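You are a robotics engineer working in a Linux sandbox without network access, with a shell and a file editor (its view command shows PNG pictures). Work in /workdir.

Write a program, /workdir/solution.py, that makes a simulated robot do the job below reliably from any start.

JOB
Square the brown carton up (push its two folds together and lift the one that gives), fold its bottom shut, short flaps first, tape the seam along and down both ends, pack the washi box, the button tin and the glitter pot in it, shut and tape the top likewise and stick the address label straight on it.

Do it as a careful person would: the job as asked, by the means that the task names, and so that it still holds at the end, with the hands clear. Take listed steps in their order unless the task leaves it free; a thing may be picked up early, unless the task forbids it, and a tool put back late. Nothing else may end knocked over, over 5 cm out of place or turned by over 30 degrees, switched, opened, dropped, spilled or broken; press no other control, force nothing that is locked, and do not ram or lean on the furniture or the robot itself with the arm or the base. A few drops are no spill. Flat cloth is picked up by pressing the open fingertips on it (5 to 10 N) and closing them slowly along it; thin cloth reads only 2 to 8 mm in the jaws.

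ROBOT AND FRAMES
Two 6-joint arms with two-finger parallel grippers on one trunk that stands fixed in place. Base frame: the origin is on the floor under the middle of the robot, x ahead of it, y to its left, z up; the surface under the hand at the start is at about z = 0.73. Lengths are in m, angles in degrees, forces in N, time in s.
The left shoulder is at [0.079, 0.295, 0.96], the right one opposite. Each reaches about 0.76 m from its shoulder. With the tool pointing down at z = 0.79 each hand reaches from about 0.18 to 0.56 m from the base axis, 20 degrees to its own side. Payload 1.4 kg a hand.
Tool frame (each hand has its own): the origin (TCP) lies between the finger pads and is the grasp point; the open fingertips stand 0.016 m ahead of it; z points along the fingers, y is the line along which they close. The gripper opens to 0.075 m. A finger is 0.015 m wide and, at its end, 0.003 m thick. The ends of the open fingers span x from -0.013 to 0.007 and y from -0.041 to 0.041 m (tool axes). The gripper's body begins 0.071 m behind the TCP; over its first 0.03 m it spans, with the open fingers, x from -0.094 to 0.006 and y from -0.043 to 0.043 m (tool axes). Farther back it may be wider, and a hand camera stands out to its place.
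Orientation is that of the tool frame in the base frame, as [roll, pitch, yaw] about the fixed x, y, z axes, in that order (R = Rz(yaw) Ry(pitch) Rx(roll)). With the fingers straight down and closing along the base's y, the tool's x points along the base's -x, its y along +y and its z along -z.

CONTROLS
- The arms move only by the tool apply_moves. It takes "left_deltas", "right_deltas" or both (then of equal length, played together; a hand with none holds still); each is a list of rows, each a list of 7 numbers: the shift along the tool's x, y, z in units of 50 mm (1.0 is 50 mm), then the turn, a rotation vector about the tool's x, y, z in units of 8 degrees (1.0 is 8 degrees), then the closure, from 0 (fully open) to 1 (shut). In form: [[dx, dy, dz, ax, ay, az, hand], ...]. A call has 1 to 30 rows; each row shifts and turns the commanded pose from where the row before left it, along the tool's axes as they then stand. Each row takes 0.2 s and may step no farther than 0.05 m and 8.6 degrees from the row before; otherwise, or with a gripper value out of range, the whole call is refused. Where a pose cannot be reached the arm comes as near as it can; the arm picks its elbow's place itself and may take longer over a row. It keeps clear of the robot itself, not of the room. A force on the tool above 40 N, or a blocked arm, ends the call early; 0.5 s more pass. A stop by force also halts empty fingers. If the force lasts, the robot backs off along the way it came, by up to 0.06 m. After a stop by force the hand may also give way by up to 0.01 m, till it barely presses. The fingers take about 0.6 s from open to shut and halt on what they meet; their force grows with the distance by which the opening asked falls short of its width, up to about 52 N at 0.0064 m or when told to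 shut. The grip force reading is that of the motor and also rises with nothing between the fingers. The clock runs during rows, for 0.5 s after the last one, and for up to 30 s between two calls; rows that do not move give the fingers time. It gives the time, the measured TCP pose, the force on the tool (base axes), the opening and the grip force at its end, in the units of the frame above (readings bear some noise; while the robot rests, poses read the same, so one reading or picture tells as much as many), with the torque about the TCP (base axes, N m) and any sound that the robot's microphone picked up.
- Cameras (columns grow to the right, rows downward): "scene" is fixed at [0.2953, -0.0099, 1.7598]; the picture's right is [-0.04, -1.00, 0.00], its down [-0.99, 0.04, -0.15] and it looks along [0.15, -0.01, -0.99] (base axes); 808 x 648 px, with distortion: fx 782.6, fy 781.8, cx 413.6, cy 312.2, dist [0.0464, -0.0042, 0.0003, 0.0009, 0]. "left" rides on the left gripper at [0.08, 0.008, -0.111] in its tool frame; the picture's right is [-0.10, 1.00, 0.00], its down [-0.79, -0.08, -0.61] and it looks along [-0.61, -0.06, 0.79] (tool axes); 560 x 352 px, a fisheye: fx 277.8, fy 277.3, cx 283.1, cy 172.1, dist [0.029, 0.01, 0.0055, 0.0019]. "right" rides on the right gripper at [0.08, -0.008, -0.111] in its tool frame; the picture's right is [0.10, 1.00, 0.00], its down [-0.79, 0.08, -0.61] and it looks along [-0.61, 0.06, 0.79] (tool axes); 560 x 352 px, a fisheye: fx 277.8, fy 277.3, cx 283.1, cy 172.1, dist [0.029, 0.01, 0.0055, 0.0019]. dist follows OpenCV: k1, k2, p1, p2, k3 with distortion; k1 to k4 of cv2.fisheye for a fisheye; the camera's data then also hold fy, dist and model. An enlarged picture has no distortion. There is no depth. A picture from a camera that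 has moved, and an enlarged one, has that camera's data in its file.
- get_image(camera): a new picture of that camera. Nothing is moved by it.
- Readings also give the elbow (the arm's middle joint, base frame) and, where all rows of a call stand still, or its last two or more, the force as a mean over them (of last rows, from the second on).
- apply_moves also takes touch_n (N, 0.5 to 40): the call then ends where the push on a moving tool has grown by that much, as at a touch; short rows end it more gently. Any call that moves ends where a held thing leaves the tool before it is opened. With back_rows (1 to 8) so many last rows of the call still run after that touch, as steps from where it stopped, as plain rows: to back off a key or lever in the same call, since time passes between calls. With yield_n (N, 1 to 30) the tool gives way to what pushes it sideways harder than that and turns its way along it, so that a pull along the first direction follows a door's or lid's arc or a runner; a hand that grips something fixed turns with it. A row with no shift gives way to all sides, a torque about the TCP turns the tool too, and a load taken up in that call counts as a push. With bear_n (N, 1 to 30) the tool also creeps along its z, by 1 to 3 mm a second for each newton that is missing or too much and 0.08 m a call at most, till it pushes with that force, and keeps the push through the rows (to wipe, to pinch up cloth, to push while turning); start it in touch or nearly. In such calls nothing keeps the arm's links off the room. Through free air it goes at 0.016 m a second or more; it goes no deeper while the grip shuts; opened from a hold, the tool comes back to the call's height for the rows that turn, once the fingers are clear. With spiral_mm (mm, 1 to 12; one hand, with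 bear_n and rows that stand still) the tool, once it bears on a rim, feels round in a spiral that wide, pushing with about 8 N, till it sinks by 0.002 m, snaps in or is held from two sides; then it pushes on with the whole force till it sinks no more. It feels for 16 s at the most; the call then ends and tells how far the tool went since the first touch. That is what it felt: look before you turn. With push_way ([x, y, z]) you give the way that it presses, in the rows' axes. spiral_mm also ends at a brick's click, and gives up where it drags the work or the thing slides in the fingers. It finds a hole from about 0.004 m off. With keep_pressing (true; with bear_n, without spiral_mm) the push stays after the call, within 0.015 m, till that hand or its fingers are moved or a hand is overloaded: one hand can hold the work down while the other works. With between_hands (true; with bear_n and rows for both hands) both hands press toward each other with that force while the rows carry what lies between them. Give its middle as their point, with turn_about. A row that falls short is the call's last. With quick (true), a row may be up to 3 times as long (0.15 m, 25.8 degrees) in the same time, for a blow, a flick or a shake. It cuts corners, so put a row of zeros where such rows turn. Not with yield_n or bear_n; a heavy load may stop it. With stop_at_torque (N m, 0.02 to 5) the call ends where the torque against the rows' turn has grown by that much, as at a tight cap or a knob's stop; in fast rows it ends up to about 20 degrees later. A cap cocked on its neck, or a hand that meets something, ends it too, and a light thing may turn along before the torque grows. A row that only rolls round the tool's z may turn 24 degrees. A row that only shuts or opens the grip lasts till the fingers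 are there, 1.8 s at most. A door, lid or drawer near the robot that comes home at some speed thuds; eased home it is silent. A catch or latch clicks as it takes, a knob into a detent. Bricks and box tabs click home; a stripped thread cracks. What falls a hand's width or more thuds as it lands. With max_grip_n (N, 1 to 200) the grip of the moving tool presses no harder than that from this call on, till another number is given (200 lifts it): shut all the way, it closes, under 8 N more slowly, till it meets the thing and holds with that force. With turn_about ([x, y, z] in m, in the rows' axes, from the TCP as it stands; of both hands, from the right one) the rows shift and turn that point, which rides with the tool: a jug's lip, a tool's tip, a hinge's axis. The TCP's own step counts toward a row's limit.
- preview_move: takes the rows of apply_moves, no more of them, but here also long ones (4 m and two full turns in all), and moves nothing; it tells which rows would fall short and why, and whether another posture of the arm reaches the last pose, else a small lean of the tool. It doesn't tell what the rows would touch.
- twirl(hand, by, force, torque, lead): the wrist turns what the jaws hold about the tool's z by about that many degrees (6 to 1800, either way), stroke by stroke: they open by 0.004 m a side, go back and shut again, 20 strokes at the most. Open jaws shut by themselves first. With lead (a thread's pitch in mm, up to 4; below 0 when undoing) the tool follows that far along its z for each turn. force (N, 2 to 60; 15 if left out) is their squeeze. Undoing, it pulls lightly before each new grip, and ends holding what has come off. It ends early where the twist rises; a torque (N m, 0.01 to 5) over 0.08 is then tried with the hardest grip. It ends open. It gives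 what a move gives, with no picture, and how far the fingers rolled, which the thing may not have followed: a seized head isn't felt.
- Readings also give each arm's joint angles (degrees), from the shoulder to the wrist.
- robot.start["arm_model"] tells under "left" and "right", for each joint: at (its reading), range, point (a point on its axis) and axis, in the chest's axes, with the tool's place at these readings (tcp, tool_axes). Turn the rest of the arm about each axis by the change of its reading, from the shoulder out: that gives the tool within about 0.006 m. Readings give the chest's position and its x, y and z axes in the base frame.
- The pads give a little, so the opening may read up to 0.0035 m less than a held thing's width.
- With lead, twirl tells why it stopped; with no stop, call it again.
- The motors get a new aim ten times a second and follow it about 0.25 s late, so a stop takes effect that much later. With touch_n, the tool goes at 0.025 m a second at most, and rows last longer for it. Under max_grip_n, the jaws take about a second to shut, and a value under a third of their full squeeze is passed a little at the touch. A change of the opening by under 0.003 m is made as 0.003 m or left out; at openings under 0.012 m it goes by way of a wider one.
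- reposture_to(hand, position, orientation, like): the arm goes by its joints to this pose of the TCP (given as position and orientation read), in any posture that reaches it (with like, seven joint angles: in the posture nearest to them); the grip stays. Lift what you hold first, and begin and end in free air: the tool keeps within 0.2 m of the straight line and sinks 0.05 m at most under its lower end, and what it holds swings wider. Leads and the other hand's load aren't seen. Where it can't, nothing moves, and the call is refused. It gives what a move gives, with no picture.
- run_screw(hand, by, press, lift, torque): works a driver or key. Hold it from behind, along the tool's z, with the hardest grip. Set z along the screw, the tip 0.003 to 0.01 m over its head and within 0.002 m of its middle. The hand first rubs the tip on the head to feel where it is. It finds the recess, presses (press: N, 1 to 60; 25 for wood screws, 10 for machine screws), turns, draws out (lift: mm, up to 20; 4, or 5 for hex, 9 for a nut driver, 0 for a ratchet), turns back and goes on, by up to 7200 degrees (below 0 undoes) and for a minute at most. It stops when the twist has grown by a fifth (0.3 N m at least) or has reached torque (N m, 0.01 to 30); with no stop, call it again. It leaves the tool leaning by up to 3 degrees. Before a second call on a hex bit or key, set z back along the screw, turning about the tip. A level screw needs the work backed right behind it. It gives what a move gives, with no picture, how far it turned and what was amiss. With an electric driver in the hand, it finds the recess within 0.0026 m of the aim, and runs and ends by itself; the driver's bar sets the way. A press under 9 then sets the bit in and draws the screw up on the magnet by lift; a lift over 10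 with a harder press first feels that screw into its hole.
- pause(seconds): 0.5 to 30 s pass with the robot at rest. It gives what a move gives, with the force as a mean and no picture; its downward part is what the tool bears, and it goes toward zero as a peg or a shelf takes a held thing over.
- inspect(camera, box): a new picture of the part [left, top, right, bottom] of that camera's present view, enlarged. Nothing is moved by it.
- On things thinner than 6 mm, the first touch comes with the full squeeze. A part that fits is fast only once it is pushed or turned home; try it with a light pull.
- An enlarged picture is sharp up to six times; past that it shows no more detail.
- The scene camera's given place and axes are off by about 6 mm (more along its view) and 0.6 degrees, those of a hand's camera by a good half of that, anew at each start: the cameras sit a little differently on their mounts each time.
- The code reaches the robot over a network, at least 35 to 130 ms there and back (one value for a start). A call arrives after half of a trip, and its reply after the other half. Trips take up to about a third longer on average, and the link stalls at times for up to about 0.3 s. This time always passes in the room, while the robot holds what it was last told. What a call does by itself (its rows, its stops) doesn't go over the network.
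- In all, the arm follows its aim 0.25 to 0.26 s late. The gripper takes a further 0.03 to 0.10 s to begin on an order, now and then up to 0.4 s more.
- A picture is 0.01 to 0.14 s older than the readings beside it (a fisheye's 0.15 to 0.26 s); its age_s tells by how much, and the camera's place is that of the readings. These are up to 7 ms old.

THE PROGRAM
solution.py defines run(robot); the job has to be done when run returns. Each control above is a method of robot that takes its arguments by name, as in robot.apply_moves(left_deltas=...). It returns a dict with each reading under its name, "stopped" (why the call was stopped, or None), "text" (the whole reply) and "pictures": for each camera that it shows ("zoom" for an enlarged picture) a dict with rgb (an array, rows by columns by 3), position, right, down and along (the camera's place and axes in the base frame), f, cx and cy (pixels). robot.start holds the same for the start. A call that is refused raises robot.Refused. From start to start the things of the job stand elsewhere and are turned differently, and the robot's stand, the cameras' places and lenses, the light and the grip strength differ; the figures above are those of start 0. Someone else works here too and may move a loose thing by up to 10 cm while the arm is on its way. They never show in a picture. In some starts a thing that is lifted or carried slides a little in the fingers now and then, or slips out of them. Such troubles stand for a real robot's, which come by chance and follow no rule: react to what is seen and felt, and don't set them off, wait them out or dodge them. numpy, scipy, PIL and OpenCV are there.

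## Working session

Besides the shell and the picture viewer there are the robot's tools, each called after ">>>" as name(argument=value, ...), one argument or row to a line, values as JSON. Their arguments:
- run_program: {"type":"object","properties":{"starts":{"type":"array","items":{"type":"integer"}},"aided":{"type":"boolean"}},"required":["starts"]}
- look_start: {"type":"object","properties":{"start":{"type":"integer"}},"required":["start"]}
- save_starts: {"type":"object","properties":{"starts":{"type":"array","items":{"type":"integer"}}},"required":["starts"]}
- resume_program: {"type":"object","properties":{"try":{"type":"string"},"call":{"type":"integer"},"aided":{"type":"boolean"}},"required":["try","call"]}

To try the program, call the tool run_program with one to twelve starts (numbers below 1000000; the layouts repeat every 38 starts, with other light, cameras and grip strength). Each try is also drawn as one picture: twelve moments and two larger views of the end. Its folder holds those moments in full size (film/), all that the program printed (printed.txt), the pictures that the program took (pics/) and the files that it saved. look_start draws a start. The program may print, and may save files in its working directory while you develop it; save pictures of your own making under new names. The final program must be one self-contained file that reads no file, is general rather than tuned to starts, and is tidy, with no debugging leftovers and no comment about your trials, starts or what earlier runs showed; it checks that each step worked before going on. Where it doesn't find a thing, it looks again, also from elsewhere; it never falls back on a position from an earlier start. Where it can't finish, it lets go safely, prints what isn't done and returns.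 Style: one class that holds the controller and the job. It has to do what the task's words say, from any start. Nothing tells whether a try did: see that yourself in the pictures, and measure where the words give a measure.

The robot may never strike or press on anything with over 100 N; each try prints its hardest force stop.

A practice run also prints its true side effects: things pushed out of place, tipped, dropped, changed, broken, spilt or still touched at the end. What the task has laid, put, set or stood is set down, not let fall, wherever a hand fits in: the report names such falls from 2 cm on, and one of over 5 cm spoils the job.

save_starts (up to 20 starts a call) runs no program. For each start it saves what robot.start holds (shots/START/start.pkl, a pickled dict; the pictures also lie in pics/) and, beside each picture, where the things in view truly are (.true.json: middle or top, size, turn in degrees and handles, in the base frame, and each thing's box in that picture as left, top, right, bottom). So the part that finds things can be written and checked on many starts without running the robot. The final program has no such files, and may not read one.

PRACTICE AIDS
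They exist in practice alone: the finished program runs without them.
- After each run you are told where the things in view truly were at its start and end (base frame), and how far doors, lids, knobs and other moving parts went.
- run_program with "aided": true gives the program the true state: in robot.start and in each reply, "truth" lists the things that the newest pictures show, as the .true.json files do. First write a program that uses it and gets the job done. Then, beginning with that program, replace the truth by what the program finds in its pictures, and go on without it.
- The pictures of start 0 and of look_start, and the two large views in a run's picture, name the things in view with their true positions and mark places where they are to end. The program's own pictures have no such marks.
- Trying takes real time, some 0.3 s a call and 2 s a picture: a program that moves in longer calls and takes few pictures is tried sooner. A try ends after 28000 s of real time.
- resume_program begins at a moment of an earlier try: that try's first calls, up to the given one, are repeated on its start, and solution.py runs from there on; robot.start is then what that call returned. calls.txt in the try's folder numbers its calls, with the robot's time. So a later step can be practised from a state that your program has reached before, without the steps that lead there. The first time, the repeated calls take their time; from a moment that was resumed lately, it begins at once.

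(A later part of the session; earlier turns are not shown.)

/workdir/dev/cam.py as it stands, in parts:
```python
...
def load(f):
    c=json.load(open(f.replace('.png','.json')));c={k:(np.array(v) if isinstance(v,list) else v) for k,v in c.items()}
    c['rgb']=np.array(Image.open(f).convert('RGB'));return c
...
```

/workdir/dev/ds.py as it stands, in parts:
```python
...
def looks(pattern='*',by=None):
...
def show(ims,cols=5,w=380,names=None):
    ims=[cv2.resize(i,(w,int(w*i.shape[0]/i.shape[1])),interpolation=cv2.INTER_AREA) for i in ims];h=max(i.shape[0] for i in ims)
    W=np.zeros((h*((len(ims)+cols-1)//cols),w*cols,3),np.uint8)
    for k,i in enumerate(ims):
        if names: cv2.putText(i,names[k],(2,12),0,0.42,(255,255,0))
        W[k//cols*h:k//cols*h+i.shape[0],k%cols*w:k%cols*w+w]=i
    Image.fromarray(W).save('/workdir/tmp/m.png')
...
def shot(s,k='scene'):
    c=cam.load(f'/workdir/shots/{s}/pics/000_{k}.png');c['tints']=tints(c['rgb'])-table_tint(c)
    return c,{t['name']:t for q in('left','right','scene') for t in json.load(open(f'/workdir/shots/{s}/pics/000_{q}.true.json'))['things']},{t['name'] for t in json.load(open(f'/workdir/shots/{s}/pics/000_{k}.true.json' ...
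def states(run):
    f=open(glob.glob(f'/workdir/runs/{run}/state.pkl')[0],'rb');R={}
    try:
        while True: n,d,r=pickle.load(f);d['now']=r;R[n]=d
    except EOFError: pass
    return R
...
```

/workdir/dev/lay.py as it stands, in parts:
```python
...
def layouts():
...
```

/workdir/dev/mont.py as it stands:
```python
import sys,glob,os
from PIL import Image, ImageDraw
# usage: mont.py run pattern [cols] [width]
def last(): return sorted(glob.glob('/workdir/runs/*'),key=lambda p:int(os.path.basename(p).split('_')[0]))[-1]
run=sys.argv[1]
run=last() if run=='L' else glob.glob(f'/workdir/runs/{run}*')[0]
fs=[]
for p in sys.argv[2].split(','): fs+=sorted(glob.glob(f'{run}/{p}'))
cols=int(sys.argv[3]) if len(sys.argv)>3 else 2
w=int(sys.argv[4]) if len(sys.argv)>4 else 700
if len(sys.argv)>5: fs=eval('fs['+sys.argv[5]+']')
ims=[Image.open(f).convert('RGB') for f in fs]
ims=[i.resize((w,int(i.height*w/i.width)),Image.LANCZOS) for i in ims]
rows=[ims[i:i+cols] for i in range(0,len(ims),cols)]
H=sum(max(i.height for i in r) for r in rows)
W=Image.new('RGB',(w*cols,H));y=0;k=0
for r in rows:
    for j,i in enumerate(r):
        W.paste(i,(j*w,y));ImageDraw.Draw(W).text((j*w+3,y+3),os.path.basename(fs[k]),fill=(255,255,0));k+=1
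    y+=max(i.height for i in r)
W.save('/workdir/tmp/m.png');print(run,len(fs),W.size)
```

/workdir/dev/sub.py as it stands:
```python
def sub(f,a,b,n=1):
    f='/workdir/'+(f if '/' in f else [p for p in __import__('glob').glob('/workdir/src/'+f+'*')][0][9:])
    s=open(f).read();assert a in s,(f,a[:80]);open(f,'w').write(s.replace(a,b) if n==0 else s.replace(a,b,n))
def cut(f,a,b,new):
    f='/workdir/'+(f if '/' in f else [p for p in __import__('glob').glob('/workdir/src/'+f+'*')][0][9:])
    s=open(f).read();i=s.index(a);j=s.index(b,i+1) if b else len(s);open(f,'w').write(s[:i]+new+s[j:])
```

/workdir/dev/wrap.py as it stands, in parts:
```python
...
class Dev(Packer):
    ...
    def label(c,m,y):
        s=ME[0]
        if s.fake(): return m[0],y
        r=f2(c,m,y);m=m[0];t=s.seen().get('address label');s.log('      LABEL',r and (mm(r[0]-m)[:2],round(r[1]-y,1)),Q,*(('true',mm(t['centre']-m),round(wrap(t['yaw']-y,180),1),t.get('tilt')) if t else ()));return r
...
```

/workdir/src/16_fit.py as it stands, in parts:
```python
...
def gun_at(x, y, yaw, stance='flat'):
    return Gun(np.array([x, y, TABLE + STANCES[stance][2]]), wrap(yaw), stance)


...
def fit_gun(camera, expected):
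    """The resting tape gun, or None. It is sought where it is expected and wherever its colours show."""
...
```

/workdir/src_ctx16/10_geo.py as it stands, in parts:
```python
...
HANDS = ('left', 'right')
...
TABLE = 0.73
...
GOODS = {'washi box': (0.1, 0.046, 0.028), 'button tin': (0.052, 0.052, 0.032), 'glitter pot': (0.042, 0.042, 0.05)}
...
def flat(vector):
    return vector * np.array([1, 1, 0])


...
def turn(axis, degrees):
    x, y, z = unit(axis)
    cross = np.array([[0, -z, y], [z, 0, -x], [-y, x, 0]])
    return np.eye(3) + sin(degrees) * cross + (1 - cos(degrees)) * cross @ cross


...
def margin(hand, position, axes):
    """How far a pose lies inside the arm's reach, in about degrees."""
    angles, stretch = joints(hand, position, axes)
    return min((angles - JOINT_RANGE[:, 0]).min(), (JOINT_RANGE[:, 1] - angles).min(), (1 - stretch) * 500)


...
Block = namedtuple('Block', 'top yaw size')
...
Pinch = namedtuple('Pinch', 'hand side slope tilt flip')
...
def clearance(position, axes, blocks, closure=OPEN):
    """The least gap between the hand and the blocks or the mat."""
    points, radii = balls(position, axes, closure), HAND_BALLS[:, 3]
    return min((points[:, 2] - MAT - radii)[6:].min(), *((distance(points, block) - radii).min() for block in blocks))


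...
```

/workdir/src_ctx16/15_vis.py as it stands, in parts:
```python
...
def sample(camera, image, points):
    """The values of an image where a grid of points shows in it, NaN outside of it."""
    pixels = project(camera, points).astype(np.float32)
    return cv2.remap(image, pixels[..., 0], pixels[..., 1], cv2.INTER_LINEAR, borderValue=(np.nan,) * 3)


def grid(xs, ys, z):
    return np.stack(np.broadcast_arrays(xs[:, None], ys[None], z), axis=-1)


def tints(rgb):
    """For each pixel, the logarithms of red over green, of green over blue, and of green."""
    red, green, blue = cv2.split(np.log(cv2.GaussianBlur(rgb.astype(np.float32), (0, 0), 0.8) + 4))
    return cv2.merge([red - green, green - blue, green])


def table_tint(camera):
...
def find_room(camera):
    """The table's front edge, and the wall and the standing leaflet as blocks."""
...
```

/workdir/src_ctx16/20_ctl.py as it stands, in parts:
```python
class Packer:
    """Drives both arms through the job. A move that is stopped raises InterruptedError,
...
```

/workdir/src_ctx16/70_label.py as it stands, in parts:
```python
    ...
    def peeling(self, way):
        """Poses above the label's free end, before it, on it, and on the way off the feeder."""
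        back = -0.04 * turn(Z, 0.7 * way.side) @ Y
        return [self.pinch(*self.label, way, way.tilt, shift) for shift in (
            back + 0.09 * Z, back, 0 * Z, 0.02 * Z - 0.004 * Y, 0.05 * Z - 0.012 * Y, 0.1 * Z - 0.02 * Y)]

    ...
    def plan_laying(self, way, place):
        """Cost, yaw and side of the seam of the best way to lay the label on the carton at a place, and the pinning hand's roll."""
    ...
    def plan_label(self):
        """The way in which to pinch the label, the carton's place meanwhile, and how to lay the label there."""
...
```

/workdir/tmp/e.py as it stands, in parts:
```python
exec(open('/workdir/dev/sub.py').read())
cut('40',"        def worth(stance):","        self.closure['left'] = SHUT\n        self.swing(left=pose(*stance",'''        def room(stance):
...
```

```bash
cd /workdir && dev/sm 105_start100 "." 110 | awk '/^175/{p=1} p' | grep -vE "park|wall|recover" | cut -c1-100 | sed -n 1,42p; sed -n '/^def gun_at/,$p' src/16_fit.py | sed -n 1,75p
```

```text
175 346 tape_half:mo r [484 -351 875] e [1 5 91] [1 -1 0] F [-1 0 -1] o 0 m 34 stopped in row 10 (ri
 trouble taping stopped in row 10 (right hand): the held thing left the tool; the comm
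177 348 rise:li l [424 -130 1067] e [10 -9 43] [-9 -4 0] F [-5 4 -3] o 75 m 19 
179 reposture_to clock: 353.4 left_position: [0.2757, 0.2848, 1.0547] left_orientation: [-178.7, 36.
180 reposture_to clock: 354.2 left_position: [0.2722, 0.2879, 1.0534] left_orientation: [-179.6, 35.
181 inspect scene [184, 64, 702, 504]
 carton B [433 -187] 17 90 [90 86 90 90] err [3 -1] 0.9
182 362 travel:sw r [482 -344 973] e [3 0 1] [-1 0 -1] F [-6 1 -2] o 75 m 2 
183 363 travel:mo r [475 -342 922] e [-4 1 3] [0 1 0] F [-1 0 1] o 75 m 8 
184 pause 0.5
185 get_image right
 taped True [1.0, 1.0, 1.0] 0
186 368 slide:sw l [386 -40 948] e [-3 5 -3] [2 0 0] F [-4 2 -1] o 0 m 58 
186 368 slide:sw r [474 -332 950] e [-2 -3 -1] [-2 -1 1] F [-1 0 2] o 0 m 23 
187 369 slide:mo l [389 -47 882] e [-2 5 -1] [1 1 0] F [0 0 3] o 0 m 58 
187 369 slide:mo r [469 -322 884] e [-5 0 1] [0 1 0] F [0 0 1] o 0 m 38 
188 370 slide:tr l [394 -52 884] e [2 0 1] [0 -1 0] F [-1 1 2] o 0 m 57 
188 370 slide:tr r [476 -324 882] e [2 -1 -1] [-1 0 0] F [-4 3 1] o 0 m 39 
189 371 slide:mo l [400 -82 877] e [-3 6 -6] [1 1 0] F [-6 11 3] o 0 m 55 
189 371 slide:mo r [474 -297 877] e [11 -11 -6] [-2 -3 0] F [4 -8 0] o 0 m 43 
190 375 slide:th l [542 -99 887] e [4 -3 4] [-1 -1 1] F [-5 4 1] o 0 m 63 
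190 375 slide:th r [341 -283 882] e [8 -2 -1] [0 -1 -1] F [4 -1 0] o 0 m 29 
191 377 slide:mo l [548 -98 951] e [6 -6 0] [-1 -1 0] F [0 -1 -3] o 0 m 64 
191 377 slide:mo r [337 -288 950] e [9 -4 -1] [0 -2 -1] F [1 2 -2] o 0 m 41 
193 inspect scene [185, 64, 704, 505]
 carton B [435 -193] -47 90 [90 90 90 90] err [1 -1] 0.4
194 386 slide:sw l [349 -104 945] e [-5 3 -3] [1 1 -2] F [-3 3 -1] o 0 m 30 
194 386 slide:sw r [516 -281 946] e [-1 -2 -2] [-1 1 0] F [-4 1 0] o 0 m 41 
195 387 slide:mo l [354 -110 881] e [-5 2 -2] [1 1 -1] F [0 0 2] o 0 m 30 
195 387 slide:mo r [508 -275 884] e [-3 -1 1] [0 1 0] F [0 0 1] o 0 m 41 
196 388 slide:tr l [359 -113 884] e [1 -1 1] [0 0 0] F [0 0 1] o 0 m 30 
196 388 slide:tr r [513 -275 882] e [1 -1 -1] [0 0 0] F [-4 0 1] o 0 m 41 
197 389 slide:mo l [379 -133 876] e [-5 7 -7] [2 1 0] F [-8 9 2] o 0 m 30 
197 389 slide:mo r [499 -258 882] e [14 -11 -1] [-3 -4 -1] F [6 -8 0] o 0 m 42 
198 394 slide:th l [520 -116 887] e [4 0 4] [-1 -1 1] F [-6 4 1] o 0 m 61 
198 394 slide:th r [362 -263 882] e [7 -2 -1] [0 -1 -1] F [4 0 0] o 0 m 31 
199 395 slide:mo l [527 -116 951] e [8 -3 3] [-2 -2 1] F [0 0 -2] o 0 m 62 
199 395 slide:mo r [359 -268 947] e [9 -4 -1] [0 -2 -1] F [0 0 -3] o 0 m 41 
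201 inspect scene [185, 64, 704, 505]
 carton B [436 -194] 45 89 [90 90 90 90] err [1 0] 0.0
202 404 slide:sw l [328 -88 945] e [-3 1 -3] [1 1 -1] F [-3 4 -1] o 0 m 27 
202 404 slide:sw r [540 -299 946] e [-1 0 -2] [-1 0 0] F [-5 2 -1] o 0 m 40 
def gun_at(x, y, yaw, stance='flat'):
    return Gun(np.array([x, y, TABLE + STANCES[stance][2]]), wrap(yaw), stance)


def gun_axes(gun):
    return turn(Z, gun.yaw) @ turn(Y, STANCES[gun.stance][1]) @ turn(X, STANCES[gun.stance][0])


def gun_point(gun, point):
    return gun.handle + gun_axes(gun) @ point


def gun_parts(gun, eye):
    """The space round the gun's handle, its roller, roll, hub and handle, and the plate where it faces the eye."""
    axes = gun_axes(gun)
    side = np.sign((eye - gun.handle) @ axes[:, 2])
    parts = [cuboid(0.017 * Z, 0, (0.15, 0.06, 0.034)), cylinder(ROLLER + 0.024 * Z, ROLLER_RADIUS, 0.048),
             cylinder(GUN_ROLL + 0.024 * Z, ROLL_RADIUS, 0.048), cylinder(GUN_ROLL + 0.024 * side * Z, 0.037, 0),
             cuboid(0.017 * Z, 0, (0.125, HANDLE_WIDTH, 0.034)), GUN_PLATE]
    return [gun.handle + part @ axes.T for part in parts[:5 + (side < 0)]]


def fit_gun(camera, expected):
    """The resting tape gun, or None. It is sought where it is expected and wherever its colours show."""
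    def fit(stance):
        starts = [(*(expected.handle + shift)[:2], expected.yaw + by) for shift in (0, *0.02 * CIRCLE[::3]) for by in (-8, 0, 8)]
        anchors = (GUN_ROLL + 0.035 * Y, 0 * Y) if stance == 'flipped' else (GUN_ROLL, GUN_ROLL + 0.03 * X)
        starts += [(*(spot - gun_axes(gun_at(0, 0, yaw, stance)) @ anchor)[:2], yaw)
                   for spot, anchor, yaw in product(coloured, anchors, range(0, 360, 8))]
        values, share = fit_solids(camera, gains, lambda *trial: gun_parts(gun_at(*trial, stance), camera['position']), starts, (0.01, 0.01, 5))
        image = render(camera, gun_parts(gun_at(*values, stance), camera['position']))
        shown = min(np.count_nonzero((image == number) & (gains[number - 1] > 0)) for number in (3, 5)) > 60
        return shown * share * np.count_nonzero(image), *values, stance

    seen = hues(camera)
    coloured = spots(camera, np.maximum(seen['orange'], seen['red']), 0.08, expected.handle + 0.02 * Z, 0.5)
    orange, red = (np.maximum(seen[hue], seen['hidden']) for hue in ('orange', 'red'))
    gains = [-0.5 * np.maximum(red, 0), 0.2 * np.maximum(orange, seen['grey']), 0.7 * np.maximum(orange, red - 1),
             0.5 * np.maximum(red, orange - 1), red, 0.3 * seen['grey'] - 0.1]
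    score, *values = max(map(fit, STANCES))
    return gun_at(*values) if score > 400 else None


def fit_fingers(camera, position, axes):
    """The shift, across the line of sight, from where the shut fingers are read to be to where they show."""
    across = np.array([camera['right'], camera['down']])
    window = render(camera, [position + FINGERTIP * axes[:, 2] + 0.035 * CIRCLE[:, :2] @ across])
    starts = grid(*[np.arange(-0.024, 0.025, 0.008)] * 2, 0).reshape(-1, 3)[:, :2]
    return fit_solids(camera, [hues(camera)['grey'] * window], lambda *shift: [position + FINGERS @ axes.T + shift @ across],
                      starts, (0.004, 0.004))[0] @ across
```

```bash
cd /workdir && export OMP_NUM_THREADS=1; dev/sm 105_start100 "." 110 | awk '/gun flipped/{p=1} p' | grep -vE "park|wall|recover" | cut -c1-100 | sed -n 1,16p; cat > tmp/v.py <<'E'
exec(open('/workdir/dev/ds.py').read())
ims=[];N=[]
for d in looks('105_start100','grip_gun sight_gun'):
    if 205<d['n']<245: ims.append(d['camera']['rgb']);N.append(d['name']+d['by'][1])
show(ims[:4],2,560,N)
E
python3 tmp/v.py; cat tmp/bc9.txt
```

```text
 gun flipped [436 -703] 112 err [-1 -3 1] -2 176
214 427 rise:li r [391 -640 887] e [0 -4 1] [-1 0 -1] F [-2 3 -2] o 75 m 23 
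215 430 travel:sw r [372 -521 979] e [-1 4 -5] [2 0 0] F [3 0 1] o 75 m 33 
216 pause 0.5
217 get_image right
 gun flipped [438 -705] 112 err [1 -5 1] -2 176
218 438 travel:sw r [450 -740 889] e [-3 1 3] [0 1 0] F [-7 6 -2] o 75 m 14 
219 439 travel:mo r [448 -737 813] e [-5 4 2] [1 1 0] F [-1 1 2] o 75 m 33 
220 440 grip_gun:tr r [454 -743 813] e [1 -2 1] [0 0 0] F [1 0 2] o 75 m 33 
221 get_image right
 gun None true [437 -700 751] 114.0 176
 trouble moving the tape gun the tape gun is not where it was
223 445 rise:li r [454 -745 888] e [1 -4 2] [-1 -1 0] F [-4 4 -2] o 75 m 14 
225 reposture_to clock: 450.0 left_position: [0.2721, 0.2877, 1.0547] left_orientation: [-179.5, 35.
226 reposture_to clock: 450.9 left_position: [0.2717, 0.2875, 1.0542] left_orientation: [-179.5, 35.
227 456 travel:sw r [372 -528 981] e [-3 0 -3] [1 -1 -1] F [-4 2 -1] o 75 m 33 
```

View /workdir/tmp/m.png

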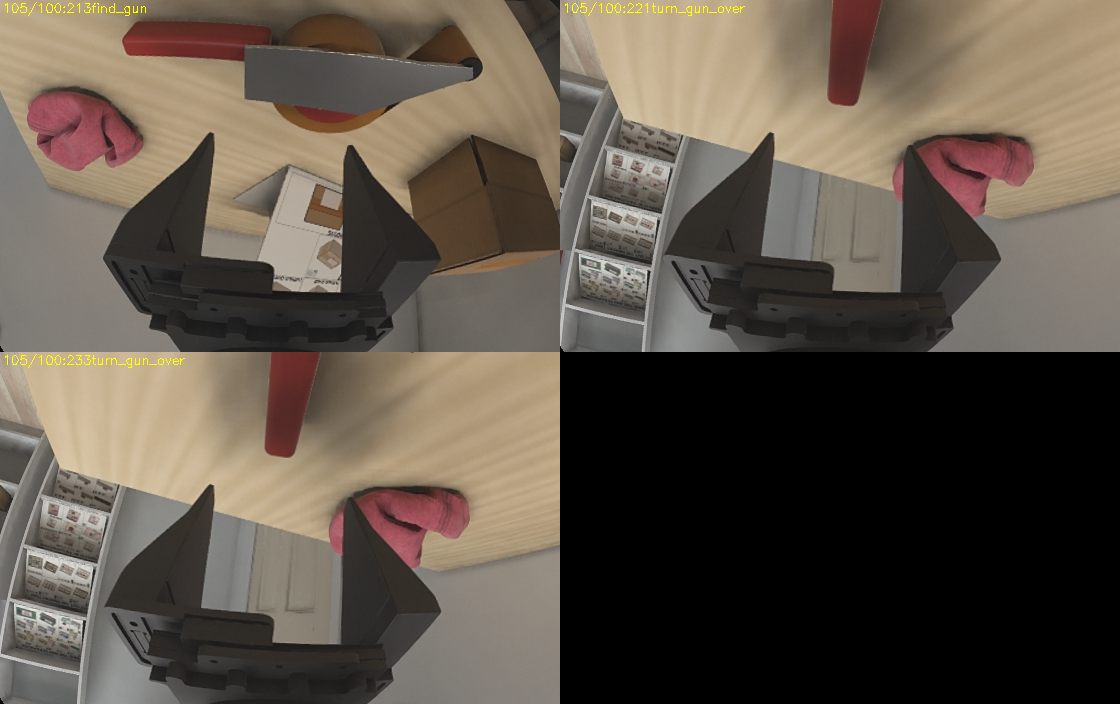

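```bash
cd /workdir && export OMP_NUM_THREADS=1; python3 - <<'E'
exec(open('dev/sub.py').read())
sub('16',"""        shown = min(np.count_nonzero((image == number) & (gains[number - 1] > 0)) for number in (3, 5)) > 60
        return shown * share""","""        roll, handle = (np.count_nonzero((image == number) & (gains[number - 1] > 0)) > 60 for number in (3, 5))
        unmoved = stance == expected.stance and np.linalg.norm(values[:2] - expected.handle[:2]) < 0.03
        shown = handle and (roll or unmoved and np.count_nonzero(image == 3) < 200)
        return shown * share""")
E
cat > tmp/v.py <<'E'
exec(open('/workdir/dev/ds.py').read())
for d in looks('105_start100','grip_gun'):
    if 205<d['n']<270: print(fit_gun(d['camera'],gun_at(0.438,-0.705,112,'flipped')))
E
python3 tmp/v.py; cat src/70_label.py; cat tmp/bc9.txt
```

```text
Gun(handle=array([ 0.44 , -0.711,  0.752]), yaw=np.float64(112.32910905991815), stance='flipped')
Gun(handle=array([ 0.441, -0.712,  0.752]), yaw=np.float64(113.16733789807205), stance='flipped')
Gun(handle=array([ 0.441, -0.712,  0.752]), yaw=np.float64(112.7297043780053), stance='flipped')
Gun(handle=array([ 0.441, -0.711,  0.752]), yaw=np.float64(112.77489475646883), stance='flipped')
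Gun(handle=array([ 0.442, -0.71 ,  0.752]), yaw=np.float64(112.86837462125652), stance='flipped')

    # The label

    def pinch(self, middle, yaw, way, tilt, shift):
        """The pose that holds a label by its free end, which points toward yaw - 90, shifted in the label's axes."""
        frame = turn(Z, yaw)
        axes = frame @ turn(Y, -way.slope * np.sign(way.side)) @ turn(X, -tilt) @ turn(Z, way.side) @ axes_from(Y, way.flip * X)
        return tip(middle + frame @ (shift + [0.018 * sin(way.side), -0.041 - 0.007 * abs(sin(way.side)), 0]), axes)

    def peeling(self, way):
        """Poses above the label's free end, before it, on it, and on the way off the feeder."""
        back = -0.04 * turn(Z, 0.7 * way.side) @ Y
        return [self.pinch(*self.label, way, way.tilt, shift) for shift in (
            back + 0.09 * Z, back, 0 * Z, 0.02 * Z - 0.004 * Y, 0.05 * Z - 0.012 * Y, 0.1 * Z - 0.02 * Y)]

    def laying(self, middle, yaw, way):
        """Poses that lower the drooping label till its far half lies flat."""
        way = way._replace(slope=6 * (abs(way.side) > 45))
        return [self.pinch(middle, yaw, way, tilt, back * Y + up * Z) for back, up, tilt in (
            (0.02, 0.11, 15), (0.018, 0.06, 15), (0.012, 0.04, 20), (0.005, 0.022, 28), (0, 0.009, 33))]

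    def plan_laying(self, way, place):
        """Cost, yaw and side of the seam of the best way to lay the label on the carton at a place, and the pinning hand's roll."""
        other, choices = HANDS[way.hand == 'left'], [(np.inf,)]
        for yaw, flap in product(self.yaw + np.arange(0, 360, 10), (np.sign(way.side),) if abs(way.side) > 25 else (1, -1)):
            middle = np.r_[place[:2], UPRIGHT] + flap * LABEL_OFFSET * turn(Z, yaw) @ X
            poses = self.laying(middle, yaw, way)
            reach = min(margin(way.hand, *pose) for pose in poses[::2])
            if reach > 9 and SIDE[way.hand] * poses[-1][1][1, 2] < -0.3 and clearance(*poses[-1], self.others('carton')) > 0.02:
                room, roll = max((gap(poses[-1], pressing(other, middle + 0.035 * turn(Z, yaw) @ Y, roll)), roll) for roll in (-70, 0, 70))
                if room > 0.01:
                    choices.append((abs(wrap(yaw - self.yaw, 180)) / 10 - min(reach, 25) / 2, yaw, flap, roll))
        return min(choices)

    def plan_label(self):
        """The way in which to pinch the label, the carton's place meanwhile, and how to lay the label there."""
        takes = []
        for way in map(Pinch._make, product(HANDS, range(-100, 101, 10), (0, 8, 16), range(0, 61, 10), (1, -1))):
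            if abs(way.side) < 25 or way.flip == np.sign(way.side):
                reach = min(margin(way.hand, *pose) for pose in self.peeling(way)[1:4])
                if reach > 3:
                    takes.append((0.4 * abs(way.side) + abs(way.tilt - 18) + 2 * way.slope - 2 * min(reach, 12), way))
        for (_, way), y in product(sorted(takes), (self.place[1], -0.25, -0.32, -0.38)):
            place = np.array([self.place[0], y, TABLE])
            blocks = Block(place + WALL * Z, 0, (0.3, 0.3, WALL)), self.things['leaflet'], self.things['wall']
            if min(clearance(*pose, blocks) for pose in self.peeling(way)[1:3]) > 0.015:
                cost, *laying = self.plan_laying(way, place)
                if laying:
                    return way, place, laying
        raise RuntimeError('the label is out of reach')

    def peel_label(self, way):
        poses = self.peeling(way)
        self.closure[way.hand] = 0.47
        self.travel(way.hand, *poses[0])
        self.move(0.02, **{way.hand: poses[1]})
        self.trim(way.hand)
        self.trim(way.hand)
        self.move(0.008, **{way.hand: poses[2]})
        self.grip(**{way.hand: SHUT})
        self.move(0.008, **{way.hand: poses[3:]})

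    def lay_label(self, way, yaw, flap, roll):
        """Lays the label on a long flap, straightens it, pins it with the other hand and lets go."""
        hand, other, yaw = way.hand, HANDS[way.hand == 'left'], yaw + wrap(self.yaw - yaw, 180)
        frame = turn(Z, yaw)
        middle = self.middle + 0.004 * Z + flap * LABEL_OFFSET * frame @ X
        poses = self.laying(middle, yaw, way)
        self.travel(hand, *poses[0])
        self.move(0.015, **{hand: poses[1]})
        self.trim(hand)
        self.move(0.008, **{hand: poses[2:]})
        for _ in range(3):
            seen, turned = fit_label(self.look(middle, 0.3), [middle], yaw) or (middle, yaw)
            if abs(turned - yaw) < 2 and np.linalg.norm(seen - middle) < 0.006:
                break
            position, axes = self.goal[hand]
            back = turn(Z, yaw - turned)
            self.move(0.008, 3, **{hand: (middle + back @ (position - seen), back @ axes)})
        position, axes = pressing(other, middle + 0.035 * frame @ Y, roll)
        self.closure[other] = SHUT
        self.travel(other, position + 0.04 * Z, axes)
        self.trim(other)
        self.move(0.008, **{other: [(position, axes), (position, axes, -12 * Z)]})
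        self.grip(**{hand: 0.85})
        self.shift(0.008, **{hand: frame @ turn(Z, way.side / 2) @ [0, -0.04, 0.012]})
        self.shift(**{hand: frame @ turn(Z, way.side) @ [0, -0.03, 0.08]})
        self.park(hand)
        self.press_label(other, middle, frame, roll)

    def press_label(self, hand, middle, frame, roll):
        """Dabs the label down all over, from its pinned end on."""
        self.lift(0.014, hand)
        dabs = []
        for row, along in enumerate(np.linspace(0.046, -0.046, 6)):
            for across in np.array([-0.024, 0, 0.024]) * (-1) ** row:
                position, axes = pressing(hand, middle + frame @ [across, along, 0], roll)
                dabs += [(position + up * Z, axes, -force * Z) for up, force in ((0.014, 0), (0, 12), (0, 12), (0.014, 0))]
        self.move(0.012, **{hand: dabs})
        self.lift(0.08, hand)

    def labelled(self):
        """Whether the label lies on the carton."""
        self.find_carton()
        for camera in self.views(self.middle):
            seen = fit_label(camera, [self.at(flap * LABEL_OFFSET, 0, 0.004) for flap in (1, -1)], self.yaw)
            if seen and abs(seen[1] - self.yaw) > 8:
                print('The label lies askew.')
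            if seen:
                return True
        return False

    def stick_label(self):
        def attempt():
            self.find_label()
            way, place, (yaw, *laying) = self.plan_label()
            for spot in (self.place, place):
                self.arrange(spot, wrap(yaw - self.yaw, 180))
            self.find_label()
            self.peel_label(way)
            self.lay_label(way, yaw, *laying)

        self.insist('sticking the label on', attempt, self.labelled, 3)
```

```bash
cd /workdir && cat dev/layplot.py | cut -c1-260; cat dev/dry2.py | cut -c1-220 | head -50
```

```text
exec(open('/workdir/dev/lay.py').read())
import sys
from multiprocessing import Pool
def px(p): return (int(220-(p[1]-0.2)*500),int(420-(p[0]-0.05)*500))
def box(im,b,c):
    P=[px(b.top+turn(Z,b.yaw)@[i*b.size[0]/2,j*b.size[1]/2,0]) for i,j in((1,1),(1,-1),(-1,-1),(-1,1))];cv2.polylines(im,[np.array(P)],True,c,1)
def one(a):
    s,d=a;im=np.full((400,440,3),255,np.uint8)
    p=Packer.__new__(Packer);p.things=dict(d['things']);p.place=d['place'];p.yaw=15;p.edge=d['edge'];p.label=d['label']
    p.things['carton']=Block(np.array([p.place[0],-0.34,.907]),0,(.177,.237,.1))
    for b in p.things.values(): box(im,b,(0,0,0))
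    box(im,feeder_parts(*p.label)[0],(150,150,150))
    for r in (.48,.66):
        for h in HANDS: cv2.circle(im,px(BASE[h]),int(r*500),(0,160,0))
    cv2.line(im,px([p.edge,1]),px([p.edge,-1]),(0,0,0))
    o=f"{s:2d} "
    import time;t0=time.time()
    while rest:=[n for n in GOODS if n in p.things]:
        n=next((n for n in rest if p.best_reach(n,p.things[n])[0]>0),rest[-1]);o+=n[0]+':'
        for _ in range(8):
            t=p.things[n];w,y,l,h=p.best_reach(n,t)
            if w>0: break
            try: h,Q=p.plan_push(n)
            except RuntimeError: o+='XX';break
            m=next(m for (hh,QQ),m in p.pushes(n,t) if np.allclose(QQ[-1][0],Q[-1][0]))
            o+=f"{h[0].upper()}{np.degrees(np.arccos(-Q[0][1][2,2])):.0f},";cv2.arrowedLine(im,px(Q[0][0]+.016*Q[0][1][:,2]),px(Q[-1][0]+.016*Q[-1][1][:,2]),(0,0,255));p.things[n]=m;box(im,m,(255,0,0))
        o+=f"{h[0]}{w:.0f} "
        if w>0 and p.free_spot(h,n,l)[0] is None: o+='NOSPOT'
        del p.things[n]
    o+=f" {time.time()-t0:.0f}s"
    cv2.putText(im,o,(5,390),0,.5,(0,0,0));print(o);return im
L=[int(a) for a in sys.argv[1:]]
I=Pool(2).map(one,[a for a in layouts() if a[0] in L]);I+=[I[0]*0]*(-len(I)%4)
cv2.imwrite('/workdir/tmp/m.png',np.vstack([np.hstack(I[i:i+4]) for i in range(0,len(I),4)]))
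import sys,pickle,os
import numpy as np
from scipy.spatial.transform import Rotation as Rot
os.chdir('/workdir/tmp');sys.path.insert(0,'/workdir')
import solution as S
C={};exec(open('/workdir/dev/caps.py').read(),C);DEV=[]
i0=S.Dev.__init__
def init(s,*a,**k):
    i0(s,*a,**k);s.n0=s.n;DEV.append(s)
S.Dev.__init__=init
class Fake:
    g={'left':0,'right':0}
    Refused=ValueError
    def __init__(s):
        s.start=pickle.load(open('/workdir/shots/'+os.environ.get('S','22')+'/start.pkl','rb'));s.r=dict(s.start);s.n=0;s.c={h:(np.array(s.r[h+'_position']),Rot.from_euler('xyz',s.r[h+'_orientation'],degrees=True).as_mat
        import json;s.start['truth']=sum((json.load(open('/workdir/shots/'+os.environ.get('S','22')+f'/pics/000_{k}.true.json'))['things'] for k in('left','right','scene')),[]);s.r.pop('truth',0)
    def set(s,aim):
        for h,(p,R) in aim.items(): s.c[h]=p,R;s.r[h+'_position']=list(p+[0,0,max(0,0.731-p[2]-0.016*R[2,2])]);s.r[h+'_orientation']=list(Rot.from_matrix(R).as_euler('xyz',degrees=True))
    def apply_moves(s,**k):
        s.n+=1;n=0;W={h:[s.c[h]] for h in s.c}
        for h in('left','right'):
            p,R=s.c[h];worst=9
            for row in k.get(h+'_deltas',[]):
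                assert np.linalg.norm(row[:3])<=1 and np.linalg.norm(row[3:6])*8<=8.6,row
                p=p+R@np.array(row[:3])*0.05;R=R@Rot.from_rotvec(np.array(row[3:6])*8,degrees=True).as_matrix()
                m=S.margin(h,p,R);W[h].append((p,R));s.g[h]=row[6]
                if m<worst: worst=m;w=(p,S.joints(h,p,R))
            if worst<-0.3: print('UNREACHABLE call',s.n,h,round(worst,1),w[0],np.round(w[1][0]),round(w[1][1],3))
            n=max(n,len(k.get(h+'_deltas',[])));s.set({h:(p,R)})
        G=[]
        for i in range(n+1):
            l,r=[W[h][min(i,len(W[h])-1)] for h in('left','right')]
            A=C['arm_pts']('left',*l,s.g['left']);B=C['arm_pts']('right',*r,s.g['right'])
            if DEV and DEV[0].load['right'][1].any() and DEV[0].load['right'][0][0]>0: B=B+C['gun_pts'](*r)
            G.append(C['gap'](A,B))
        if min(G)<0.015: print('close call',s.n+(DEV[0].n0 if DEV else 0),'row',int(np.argmin(G)),'of',n,round(min(G)*1000),'mm')
        s.r['right_opening']=0.022;s.r['stopped']=None;s.r['clock']+=0.6+0.2*n;return dict(s.r)
    def get_image(s,camera): return dict(s.r,pictures=s.start['pictures'])
    def reposture_to(s,hand,position,orientation,like): s.set({hand:(np.array(position),Rot.from_euler('xyz',orientation,degrees=True).as_matrix())});return dict(s.r)
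    def pause(s,**k): return dict(s.r)
    def inspect(s,**k): return dict(s.r,pictures={'zoom':s.start['pictures']['scene']})
e0=S.eased
def eased(h,p,R,piv):
    q,Q=e0(h,p,R,piv);k=np.linalg.norm(S.turn_vector(R.T@Q))
    if k>4: print('eased call',f.n+1,h,round(k),np.round(S.joints(h,p,R)[0]),round(S.joints(h,p,R)[1],3))
    return q,Q
S.eased=eased
for k in('catch_fold','raise_fold','take'):
    if hasattr(S.Packer,k): setattr(S.Packer,k,(lambda g:lambda *a:g(*a) or True)(getattr(S.Packer,k)))
f=Fake();S.run(f);print('dry ok',f.n,'calls',round(f.r['clock']),'s')
```

```bash
cd /workdir && export OMP_NUM_THREADS=1; cat dev/lay.py | cut -c1-240; cat > dev/labplan.py <<'E'
exec(open('/workdir/dev/lay.py').read())
import sys,time
from multiprocessing import Pool
amp=float(sys.argv[1]);N=int(sys.argv[2]);L=[int(a) for a in sys.argv[3:]]
def one(a):
    s,d=a;o=f"{s:2d} {mm(d['label'][0][:2])} {d['label'][1]:.0f} pl {mm(d['place'][:2])}:";rng=np.random.default_rng(s)
    for k in range(N):
        p=Packer.__new__(Packer);p.things={n:t for n,t in d['things'].items() if n not in GOODS};p.place=d['place'];p.yaw=rng.uniform(0,15);p.edge=d['edge']
        p.label=d['label'][0]+(k>0)*amp*flat(rng.uniform(-1,1,3)),d['label'][1]+(k>0)*rng.uniform(-4,4)
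        p.things['feeder'] = Block(p.label[0] + 0.014 * turn(Z, p.label[1]) @ Y, p.label[1], (0.12, 0.142, 0.075))
        p.things['carton']=Block(np.r_[p.place[:2],.83],0,(.177,.237,.1));t0=time.time()
        try: w,pl,la=p.plan_label();o+=f" {w.hand[0]}{w.side},{w.slope},{w.tilt},{w.flip}"+('*' if pl[1]!=p.place[1] else '')
        except RuntimeError: o+=' XX'
    return o+f' {time.time()-t0:.0f}s'
mm=lambda v:np.round(np.array(v)*1000).astype(int)
for o in Pool(2).map(one,[a for a in layouts() if not L or a[0] in L],1): print(o)
E
time python3 dev/labplan.py 0.015 4; cat tmp/bc9.txt tmp/bc8.txt
```

```text
exec(open('/workdir/dev/ds.py').read())
import glob;exec(''.join(open(f).read() for f in sorted(glob.glob('/workdir/src/[2-8]*.py'))))
def layouts():
    p='/workdir/tmp/layouts.pkl'
    if not os.path.exists(p):
        L={}
        for s in range(58):
            c,T,_=shot(s)
            if 'address label' not in T or s%38 in L: continue
            e,w,l=find_room(c);t=T['address label'];L[s%38]=dict(edge=e,wall=tuple(w),leaflet=tuple(l),label=(np.r_[t['centre'][:2],LABEL_HEIGHT],t['yaw']))
        pickle.dump(L,open(p,'wb'))
    for s,d in sorted(pickle.load(open(p,'rb')).items()):
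        m,y=d['label'];R=turn(Z,y);T={'wall':Block(*d['wall']),'leaflet':Block(*d['leaflet']),'feeder':Block(m+0.014*R@Y,y,(0.12,0.142,0.075))}
        for n,o,a in(('washi box',(0,-.202,0),-3),('button tin',(-.045,-.116,0),0),('glitter pot',(.045,-.117,0),0)): T[n]=Block(np.r_[(m+R@o)[:2],MAT+GOODS[n][2]],y+a,GOODS[n])
        nearest=min(T[n].top[1]-np.hypot(*T[n].size[:2])/2 for n in(*GOODS,'feeder'));front=np.array([d['edge'],np.clip(nearest-0.19,-0.21,-0.15),TABLE])
        d['place']=np.r_[np.clip(min(max(d['edge']+.15,.435),d['edge']+distance(front,T['leaflet'])-0.2),0.405,0.47),front[1:]];d['things']=T
        yield s,d
 0 [546 285] -52 pl [ 462 -150]: l0,0,20,-1 l0,0,20,-1 l0,0,20,-1 l0,0,20,-1 3s
 1 [319 230] 68 pl [ 435 -150]: r-40,0,20,-1* r-40,0,20,-1* r-40,0,20,-1* r-40,0,20,-1* 2s
 2 [647 137] -77 pl [ 470 -153]: l0,0,20,-1* l0,0,20,-1* l0,0,20,-1* l0,0,20,-1 3s
 3 [539  91] 135 pl [ 470 -202]: l40,0,50,1 l50,0,50,1 l40,0,50,1 l40,0,50,1 3s
 4 [474  78] 81 pl [ 470 -210]: r-80,0,20,-1* r-80,0,30,-1* r-90,0,20,-1* r-80,0,20,-1* 4s
 5 [473 190] -53 pl [ 423 -177]: l0,0,20,-1* l0,0,20,-1* l0,0,20,-1* l0,0,20,-1* 4s
 6 [475 270] 4 pl [ 470 -177]: r-10,0,20,-1* r0,0,20,-1* r-10,0,20,-1* r0,0,20,-1* 5s
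 7 [540 172] -25 pl [ 458 -210]: r0,0,20,-1* r0,0,20,-1* r0,0,20,-1* r0,0,20,-1* 4s
 8 [595 188] -101 pl [ 470 -150]: l0,0,20,-1 l0,0,20,-1 l0,0,20,-1 l10,0,20,-1 4s
 9 [631 116] -110 pl [ 470 -172]: l0,0,20,-1 l0,0,20,-1 l0,0,20,-1 l0,0,20,-1 4s
10 [574 350] 5 pl [ 446 -150]: l-30,0,20,-1 l-30,0,20,-1 l-30,0,20,-1 l-30,0,20,-1 4s
11 [380 276] 38 pl [ 435 -150]: r-20,0,20,-1 r-20,0,20,-1* r-20,0,20,-1 r-30,0,20,-1* 4s
12 [511  52] -170 pl [ 435 -210]: l0,0,20,1 l0,0,20,1 l0,0,20,1 l30,0,20,1 3s
13 [628 153] -67 pl [ 435 -171]: l0,0,20,-1* l0,0,20,-1* l0,0,20,-1* l0,0,20,-1* 3s
14 [636 144] -76 pl [ 470 -150]: l0,0,20,-1* l0,0,20,-1* l0,0,20,-1* l0,0,20,-1* 4s
15 [658 143] -78 pl [ 434 -150]: l0,0,20,-1* l0,0,20,-1* l0,0,20,-1 l0,0,20,-1* 4s
16 [549 184] -97 pl [ 435 -150]: l10,0,20,-1 l10,0,20,-1 l0,0,20,-1 l10,0,20,-1 4s
17 [505 196] -70 pl [ 435 -150]: l0,0,20,-1 l0,0,20,-1 l0,0,20,-1 l0,0,20,-1 4s
18 [553 124] -159 pl [ 446 -172]: l0,0,20,1 l0,0,20,1 l10,0,20,1 l0,0,20,1 4s
19 [539  79] -154 pl [ 470 -210]: l10,0,20,1 l10,0,20,1 l10,0,20,1 l10,0,20,1 4s
20 [470 107] -170 pl [ 435 -190]: l0,0,20,1 l20,0,20,1 l0,0,20,1 l0,0,20,1 4s
21 [328  70] 113 pl [ 424 -210]: l50,0,30,1 l50,0,20,1 l40,0,40,1 l50,0,30,1 4s
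22 [765 175] -105 pl [ 470 -150]: l0,0,20,-1 l0,0,20,-1 l0,0,20,-1 l0,0,20,-1 4s
23 [570  70] 120 pl [ 438 -210]: l100,8,20,1 l90,0,20,1 l80,0,20,1 l60,0,50,1 5s
24 [497 155] 60 pl [ 435 -191]: r-60,0,20,-1* r-60,0,20,-1* r-60,0,20,-1* r-50,0,20,-1* 4s
25 [572 155] -131 pl [ 454 -150]: l0,0,20,-1 l10,0,20,1 l0,0,20,1 l0,0,20,1 4s
26 [561 205] 172 pl [ 450 -150]: l30,0,20,1 l30,0,20,1 l40,0,20,1 l30,0,20,1 4s
27 [521  69] 110 pl [ 454 -210]: l70,0,50,1 l70,0,40,1 l60,0,60,1 l70,0,40,1 3s
28 [464 156] 74 pl [ 450 -150]: r-70,0,20,-1* r-70,0,20,-1* r-70,0,20,-1* r-60,0,20,-1* 4s
29 [471 117] -165 pl [ 435 -179]: l20,0,20,1 l20,0,20,1 l30,0,20,1 l20,0,20,1 4s
30 [436 217] 111 pl [ 458 -150]: l60,0,60,1 l60,0,60,1 l60,8,60,1 l50,0,60,1 4s
31 [508  65] -175 pl [ 466 -210]: l20,0,20,1 l0,0,20,1 l0,0,30,1 l0,0,20,1 4s
32 [577 124] -165 pl [ 435 -172]: l30,0,20,1 l30,0,20,1 l30,0,20,1 l30,0,20,1 4s
33 [498 177] 120 pl [ 470 -150]: l70,0,40,1 l60,0,50,1 l70,0,40,1 l70,0,30,1 4s
34 [413 150] 90 pl [ 458 -150]: r-80,0,20,-1* r-80,0,20,-1* r-80,0,20,-1* r-90,0,20,-1* 4s
35 [470 194] 94 pl [ 435 -150]: r-90,8,30,-1* XX r-90,0,20,-1* r-90,0,20,-1* 3s
36 [542 204] -92 pl [ 422 -150]: l10,0,20,-1 l10,0,20,-1 l10,0,20,-1 l10,0,20,-1 4s
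37 [493 374] -12 pl [ 405 -150]: l-10,0,20,-1 l0,0,20,-1 l-10,0,20,-1 l0,0,20,-1 3s
89 mm [  3.669   6.649 126.121] deg [ 0.279  0.735 36.162]
091/0:129 False 1 -0.0 88 [90. 70.  0.  4.] [71. 70.  0.  2.]
091/15:558 True 4 -0.0 90 [68. 68. -6.  0.] [ 0.  1.  1. -0.]
091/9:130 False 69 37.1 125 [ 2. -2. -2.  2.] [ 1. -1. -1.  3.]
091/9:148 False 546 36.0 55 [88. 88. 52. 52.] [ 1. -1. -1.  3.]
094/0:144 False 4 0.1 93 [86. 90. 90. 18.] [86. 88. 53. 18.]
097/66:206 False 7 0.6 90 [74. 90. -2. -2.] [74. 74. -1. -6.]
long flaps [ 1.3    6.22  39.136]
real	4m55.769s
user	4m38.936s
sys	0m0.261s
```

```bash
cd /workdir && export OMP_NUM_THREADS=1; grep -n "state.pkl" -B3 -A8 dev/wrap.py | cut -c1-240 | head -50; cat > tmp/v.py <<'E'
exec(open('/workdir/dev/ds.py').read())
ims=[];N=[]
for run,ns in (('091_start15',(558,)),('091_start9',(130,148))):
    for d in looks(run,'find_carton'):
        if d['n'] in ns: ims.append(d['camera']['rgb']);N.append(d['name'])
show(ims,3,380,N)
E
python3 tmp/v.py
```

```text
14-class Dev(Packer):
15-    aided=True
16-    def __init__(s,robot,run=None,call=0,old=False):
17:        s.n=call;ME[:]=[s];s._lf=open('looks.pkl','wb');s.f=open('log.txt','w');s.sf=open('state.pkl','wb');s.truth={};s.watch=True
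18-        for t in robot.start.get('truth',[]): s.truth[t['name']]=t
19-        Packer.__init__(s,Proxy(robot,s))
20-        if run:
21:            f=open(glob.glob(f'/workdir/runs/{run}/state.pkl')[0],'rb');now=s.truth
22-            if 1:
23-                try:
24-                    while True:
25-                        n,d,r=pickle.load(f)
26-                        if n==call: s.__dict__.update(d);st=r
27-                except EOFError: pass
28-            if hasattr(s,'things'): s.things={n:Block(*q) for n,q in s.things.items()}
29-            for k in('gun','gun_rest','gun_home'):
```

View /workdir/tmp/m.png

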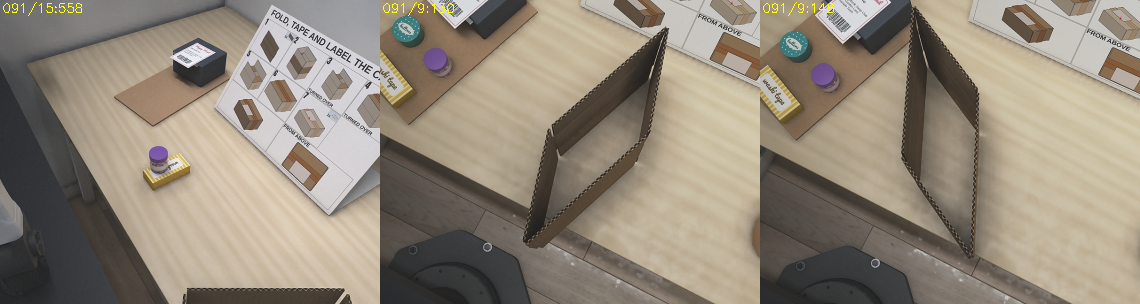

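```bash
cd /workdir && export OMP_NUM_THREADS=1; cat > tmp/v.py <<'E'
exec(open('/workdir/dev/lay.py').read())
S=states('105_start106');d=S[max(S)-3]
p=Packer.__new__(Packer);p.__dict__.update(d);p.things={n:Block(*q) for n,q in p.things.items()}
print(p.label,p.place,p.yaw,p.things)
T=[]
for way in map(Pinch._make, product(HANDS, range(-110, 111, 10), (0, 8, 16,24), range(0, 71, 10), (1, -1))):
    if abs(way.side) < 25 or way.flip == np.sign(way.side):
        P=p.peeling(way);reach = min(margin(way.hand, *pose) for pose in P[1:4])
        if reach>0:
            cl=min(clearance(*pose,[p.things['leaflet'],p.things['wall']]) for pose in P[1:3])
            T.append((round(cl*1000),round(reach),tuple(way)))
for t in sorted(T)[::-1][:14]: print(t,[len(p.plan_laying(Pinch(*t[2]),np.array([p.place[0],y,TABLE]))) for y in (-0.15,-0.25,-.32)])
E
python3 tmp/v.py
```

```text
(array([0.436, 0.225, 0.811]), np.float64(110.94938671217054)) [ 0.442 -0.15   0.73 ] 14.639171982039457 {'wall': Block(top=array([0.5  , 0.552, 1.5  ]), yaw=0, size=(1.5, 0.2, 1)), 'leaflet': Block(top=array([ 0.878, -0.086,  1.01 ]), yaw=np.float32(-14.966716), size=(0.22, 0.42, 0.28)), 'feeder': Block(top=array([0.423, 0.22 , 0.811]), yaw=np.float64(110.94938671217054), size=(0.12, 0.142, 0.075)), 'carton': Block(top=array([ 0.455, -0.152,  0.831]), yaw=np.float64(14.639171982039457), size=(0.1766, 0.2368, 0.096))}
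(64, 6, ('right', -110, 24, 10, -1)) [1, 1, 1]
(63, 3, ('left', 20, 16, 70, -1)) [4, 4, 4]
(62, 3, ('left', -10, 24, 70, -1)) [4, 4, 4]
(59, 4, ('right', -110, 24, 0, -1)) [1, 1, 1]
(55, 4, ('left', 10, 0, 70, -1)) [4, 4, 4]
(54, 11, ('right', -110, 16, 10, -1)) [1, 1, 1]
(50, 7, ('right', -110, 24, 20, -1)) [1, 1, 1]
(49, 10, ('right', -110, 16, 0, -1)) [1, 1, 1]
(42, 8, ('left', 20, 8, 70, -1)) [4, 4, 4]
(39, 10, ('right', -110, 8, 0, -1)) [1, 1, 1]
(39, 9, ('right', -110, 8, 10, -1)) [1, 1, 1]
(35, 11, ('right', -110, 16, 20, -1)) [1, 1, 1]
(33, 1, ('left', 30, 16, 70, 1)) [4, 4, 4]
(32, 8, ('right', -110, 24, 30, -1)) [1, 1, 1]
```

```bash
cd /workdir && export OMP_NUM_THREADS=1; sed -i 's/for t in sorted(T)\[::-1\]\[:14\]/for t in [t for t in sorted(T)[::-1] if t[2][3]<=60 and abs(t[2][1])<=100][:14]/' tmp/v.py; python3 tmp/v.py | tail -14; cat tmp/bc8.txt; python3 dev/mont.py 105_start106 "film/11*" 1 800
```

```text
(8, 3, ('left', 50, 24, 60, 1)) [4, 4, 4]
(-1, 5, ('left', 50, 16, 60, 1)) [4, 4, 4]
(-1, 3, ('left', 60, 24, 50, 1)) [4, 4, 4]
(-2, 15, ('left', 60, 24, 60, 1)) [4, 4, 4]
(-7, 4, ('left', 50, 8, 60, 1)) [4, 4, 4]
(-8, 15, ('left', 60, 16, 60, 1)) [4, 4, 4]
(-9, 26, ('left', 70, 24, 60, 1)) [4, 4, 4]
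(-13, 1, ('left', 60, 16, 50, 1)) [4, 4, 4]
(-13, 1, ('left', 50, 0, 60, 1)) [4, 4, 4]
(-18, 17, ('left', 70, 24, 50, 1)) [4, 4, 4]
(-21, 12, ('left', 60, 8, 60, 1)) [4, 4, 4]
(-26, 24, ('left', 70, 16, 60, 1)) [4, 4, 4]
(-28, 8, ('left', 70, 24, 40, 1)) [4, 4, 4]
(-29, 31, ('left', 80, 24, 60, 1)) [4, 4, 4]
124 mm [ 3.078  5.053 66.57 ] deg [0.273 1.055 1.701]
085/5:147 False 64 -8.4 55 [14. 10.  4.  6.] [ 4.  4. -1. -1.]
086/13:740 True 1 0.3 90 [90. 86. 68. 90.] [90. 90. 90. 90.]
long flaps [ 1.1  4.3 10.2]
/workdir/runs/105_start106 1 (800, 500)
```

View /workdir/tmp/m.png

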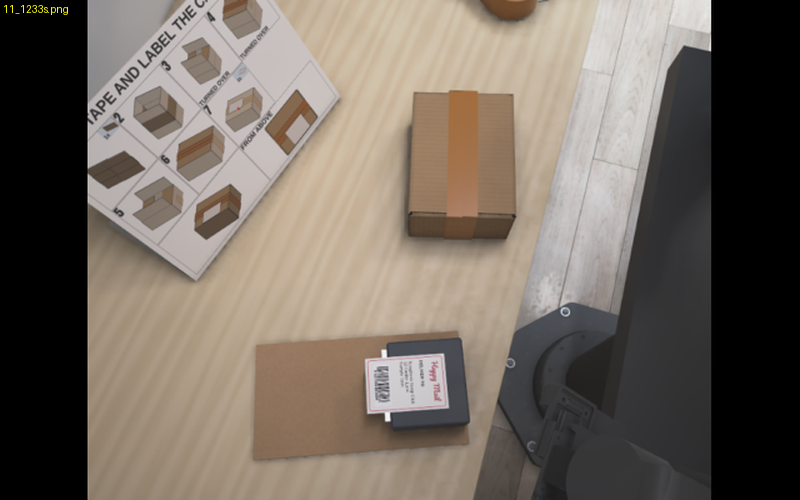

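```bash
cd /workdir && export OMP_NUM_THREADS=1; cat > tmp/v.py <<'E'
exec(open('/workdir/dev/ds.py').read())
def wall(c,edge):
    xs,ys=np.arange(edge+0.02,edge+0.3,0.004),np.arange(0.2,0.7,0.004)
    seen=sample(c,c['tints'],grid(xs,ys,TABLE));wood=(abs(seen[...,0]+seen[...,1])<0.09)&(seen[...,2]>-0.5)
    return ys[wood.sum(0)>10].max(initial=0),ys[np.isfinite(seen[...,0]).sum(0)>10].max(initial=0)
o=[]
for s in range(58):
    c,T,_=shot(s);e,w,l=find_room(c);h=shot(s,'left')[0]
    o.append((s%38,f"{s}:{(w.top[1]-.06)*1000:.0f}/{wall(h,e)[0]*1000:.0f}({wall(h,e)[1]*1000:.0f})"))
print(' '.join(x for _,x in sorted(o)))
c=cam.load('data/105_start106/000_left.png');c['tints']=tints(c['rgb'])-table_tint(c);print(wall(c,0.3))
E
python3 tmp/v.py
```

```text
0:524/532(696) 38:512/540(696) 1:512/532(696) 39:512/524(644) 2:440/424(696) 40:424/420(696) 3:420/444(696) 41:424/448(696) 42:410/424(660) 4:448/420(696) 43:420/448(588) 5:410/452(580) 44:488/464(696) 6:460/460(696) 45:440/440(660) 7:432/452(696) 46:480/480(696) 8:492/496(696) 47:424/424(696) 9:420/416(696) 10:572/584(696) 48:564/588(696) 11:556/500(696) 49:524/508(676) 12:410/456(696) 50:432/448(696) 13:444/432(640) 51:410/420(624) 14:436/500(696) 52:484/500(696) 15:460/504(672) 53:468/508(644) 16:464/468(696) 54:484/452(696) 17:448/496(652) 55:488/484(696) 18:484/284(696) 56:476/300(696) 19:416/404(696) 57:410/384(696) 20:476/500(696) 21:410/436(584) 22:516/512(696) 23:420/432(664) 24:452/428(696) 25:464/304(696) 26:576/588(696) 27:410/428(696) 28:480/476(696) 29:460/464(660) 30:540/548(696) 31:420/412(696) 32:456/492(680) 33:532/320(696) 34:416/0(672) 35:468/448(660) 36:488/576(696) 37:596/544(696)
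(np.float64(0.5600000000000003), np.float64(0.6960000000000004))
```

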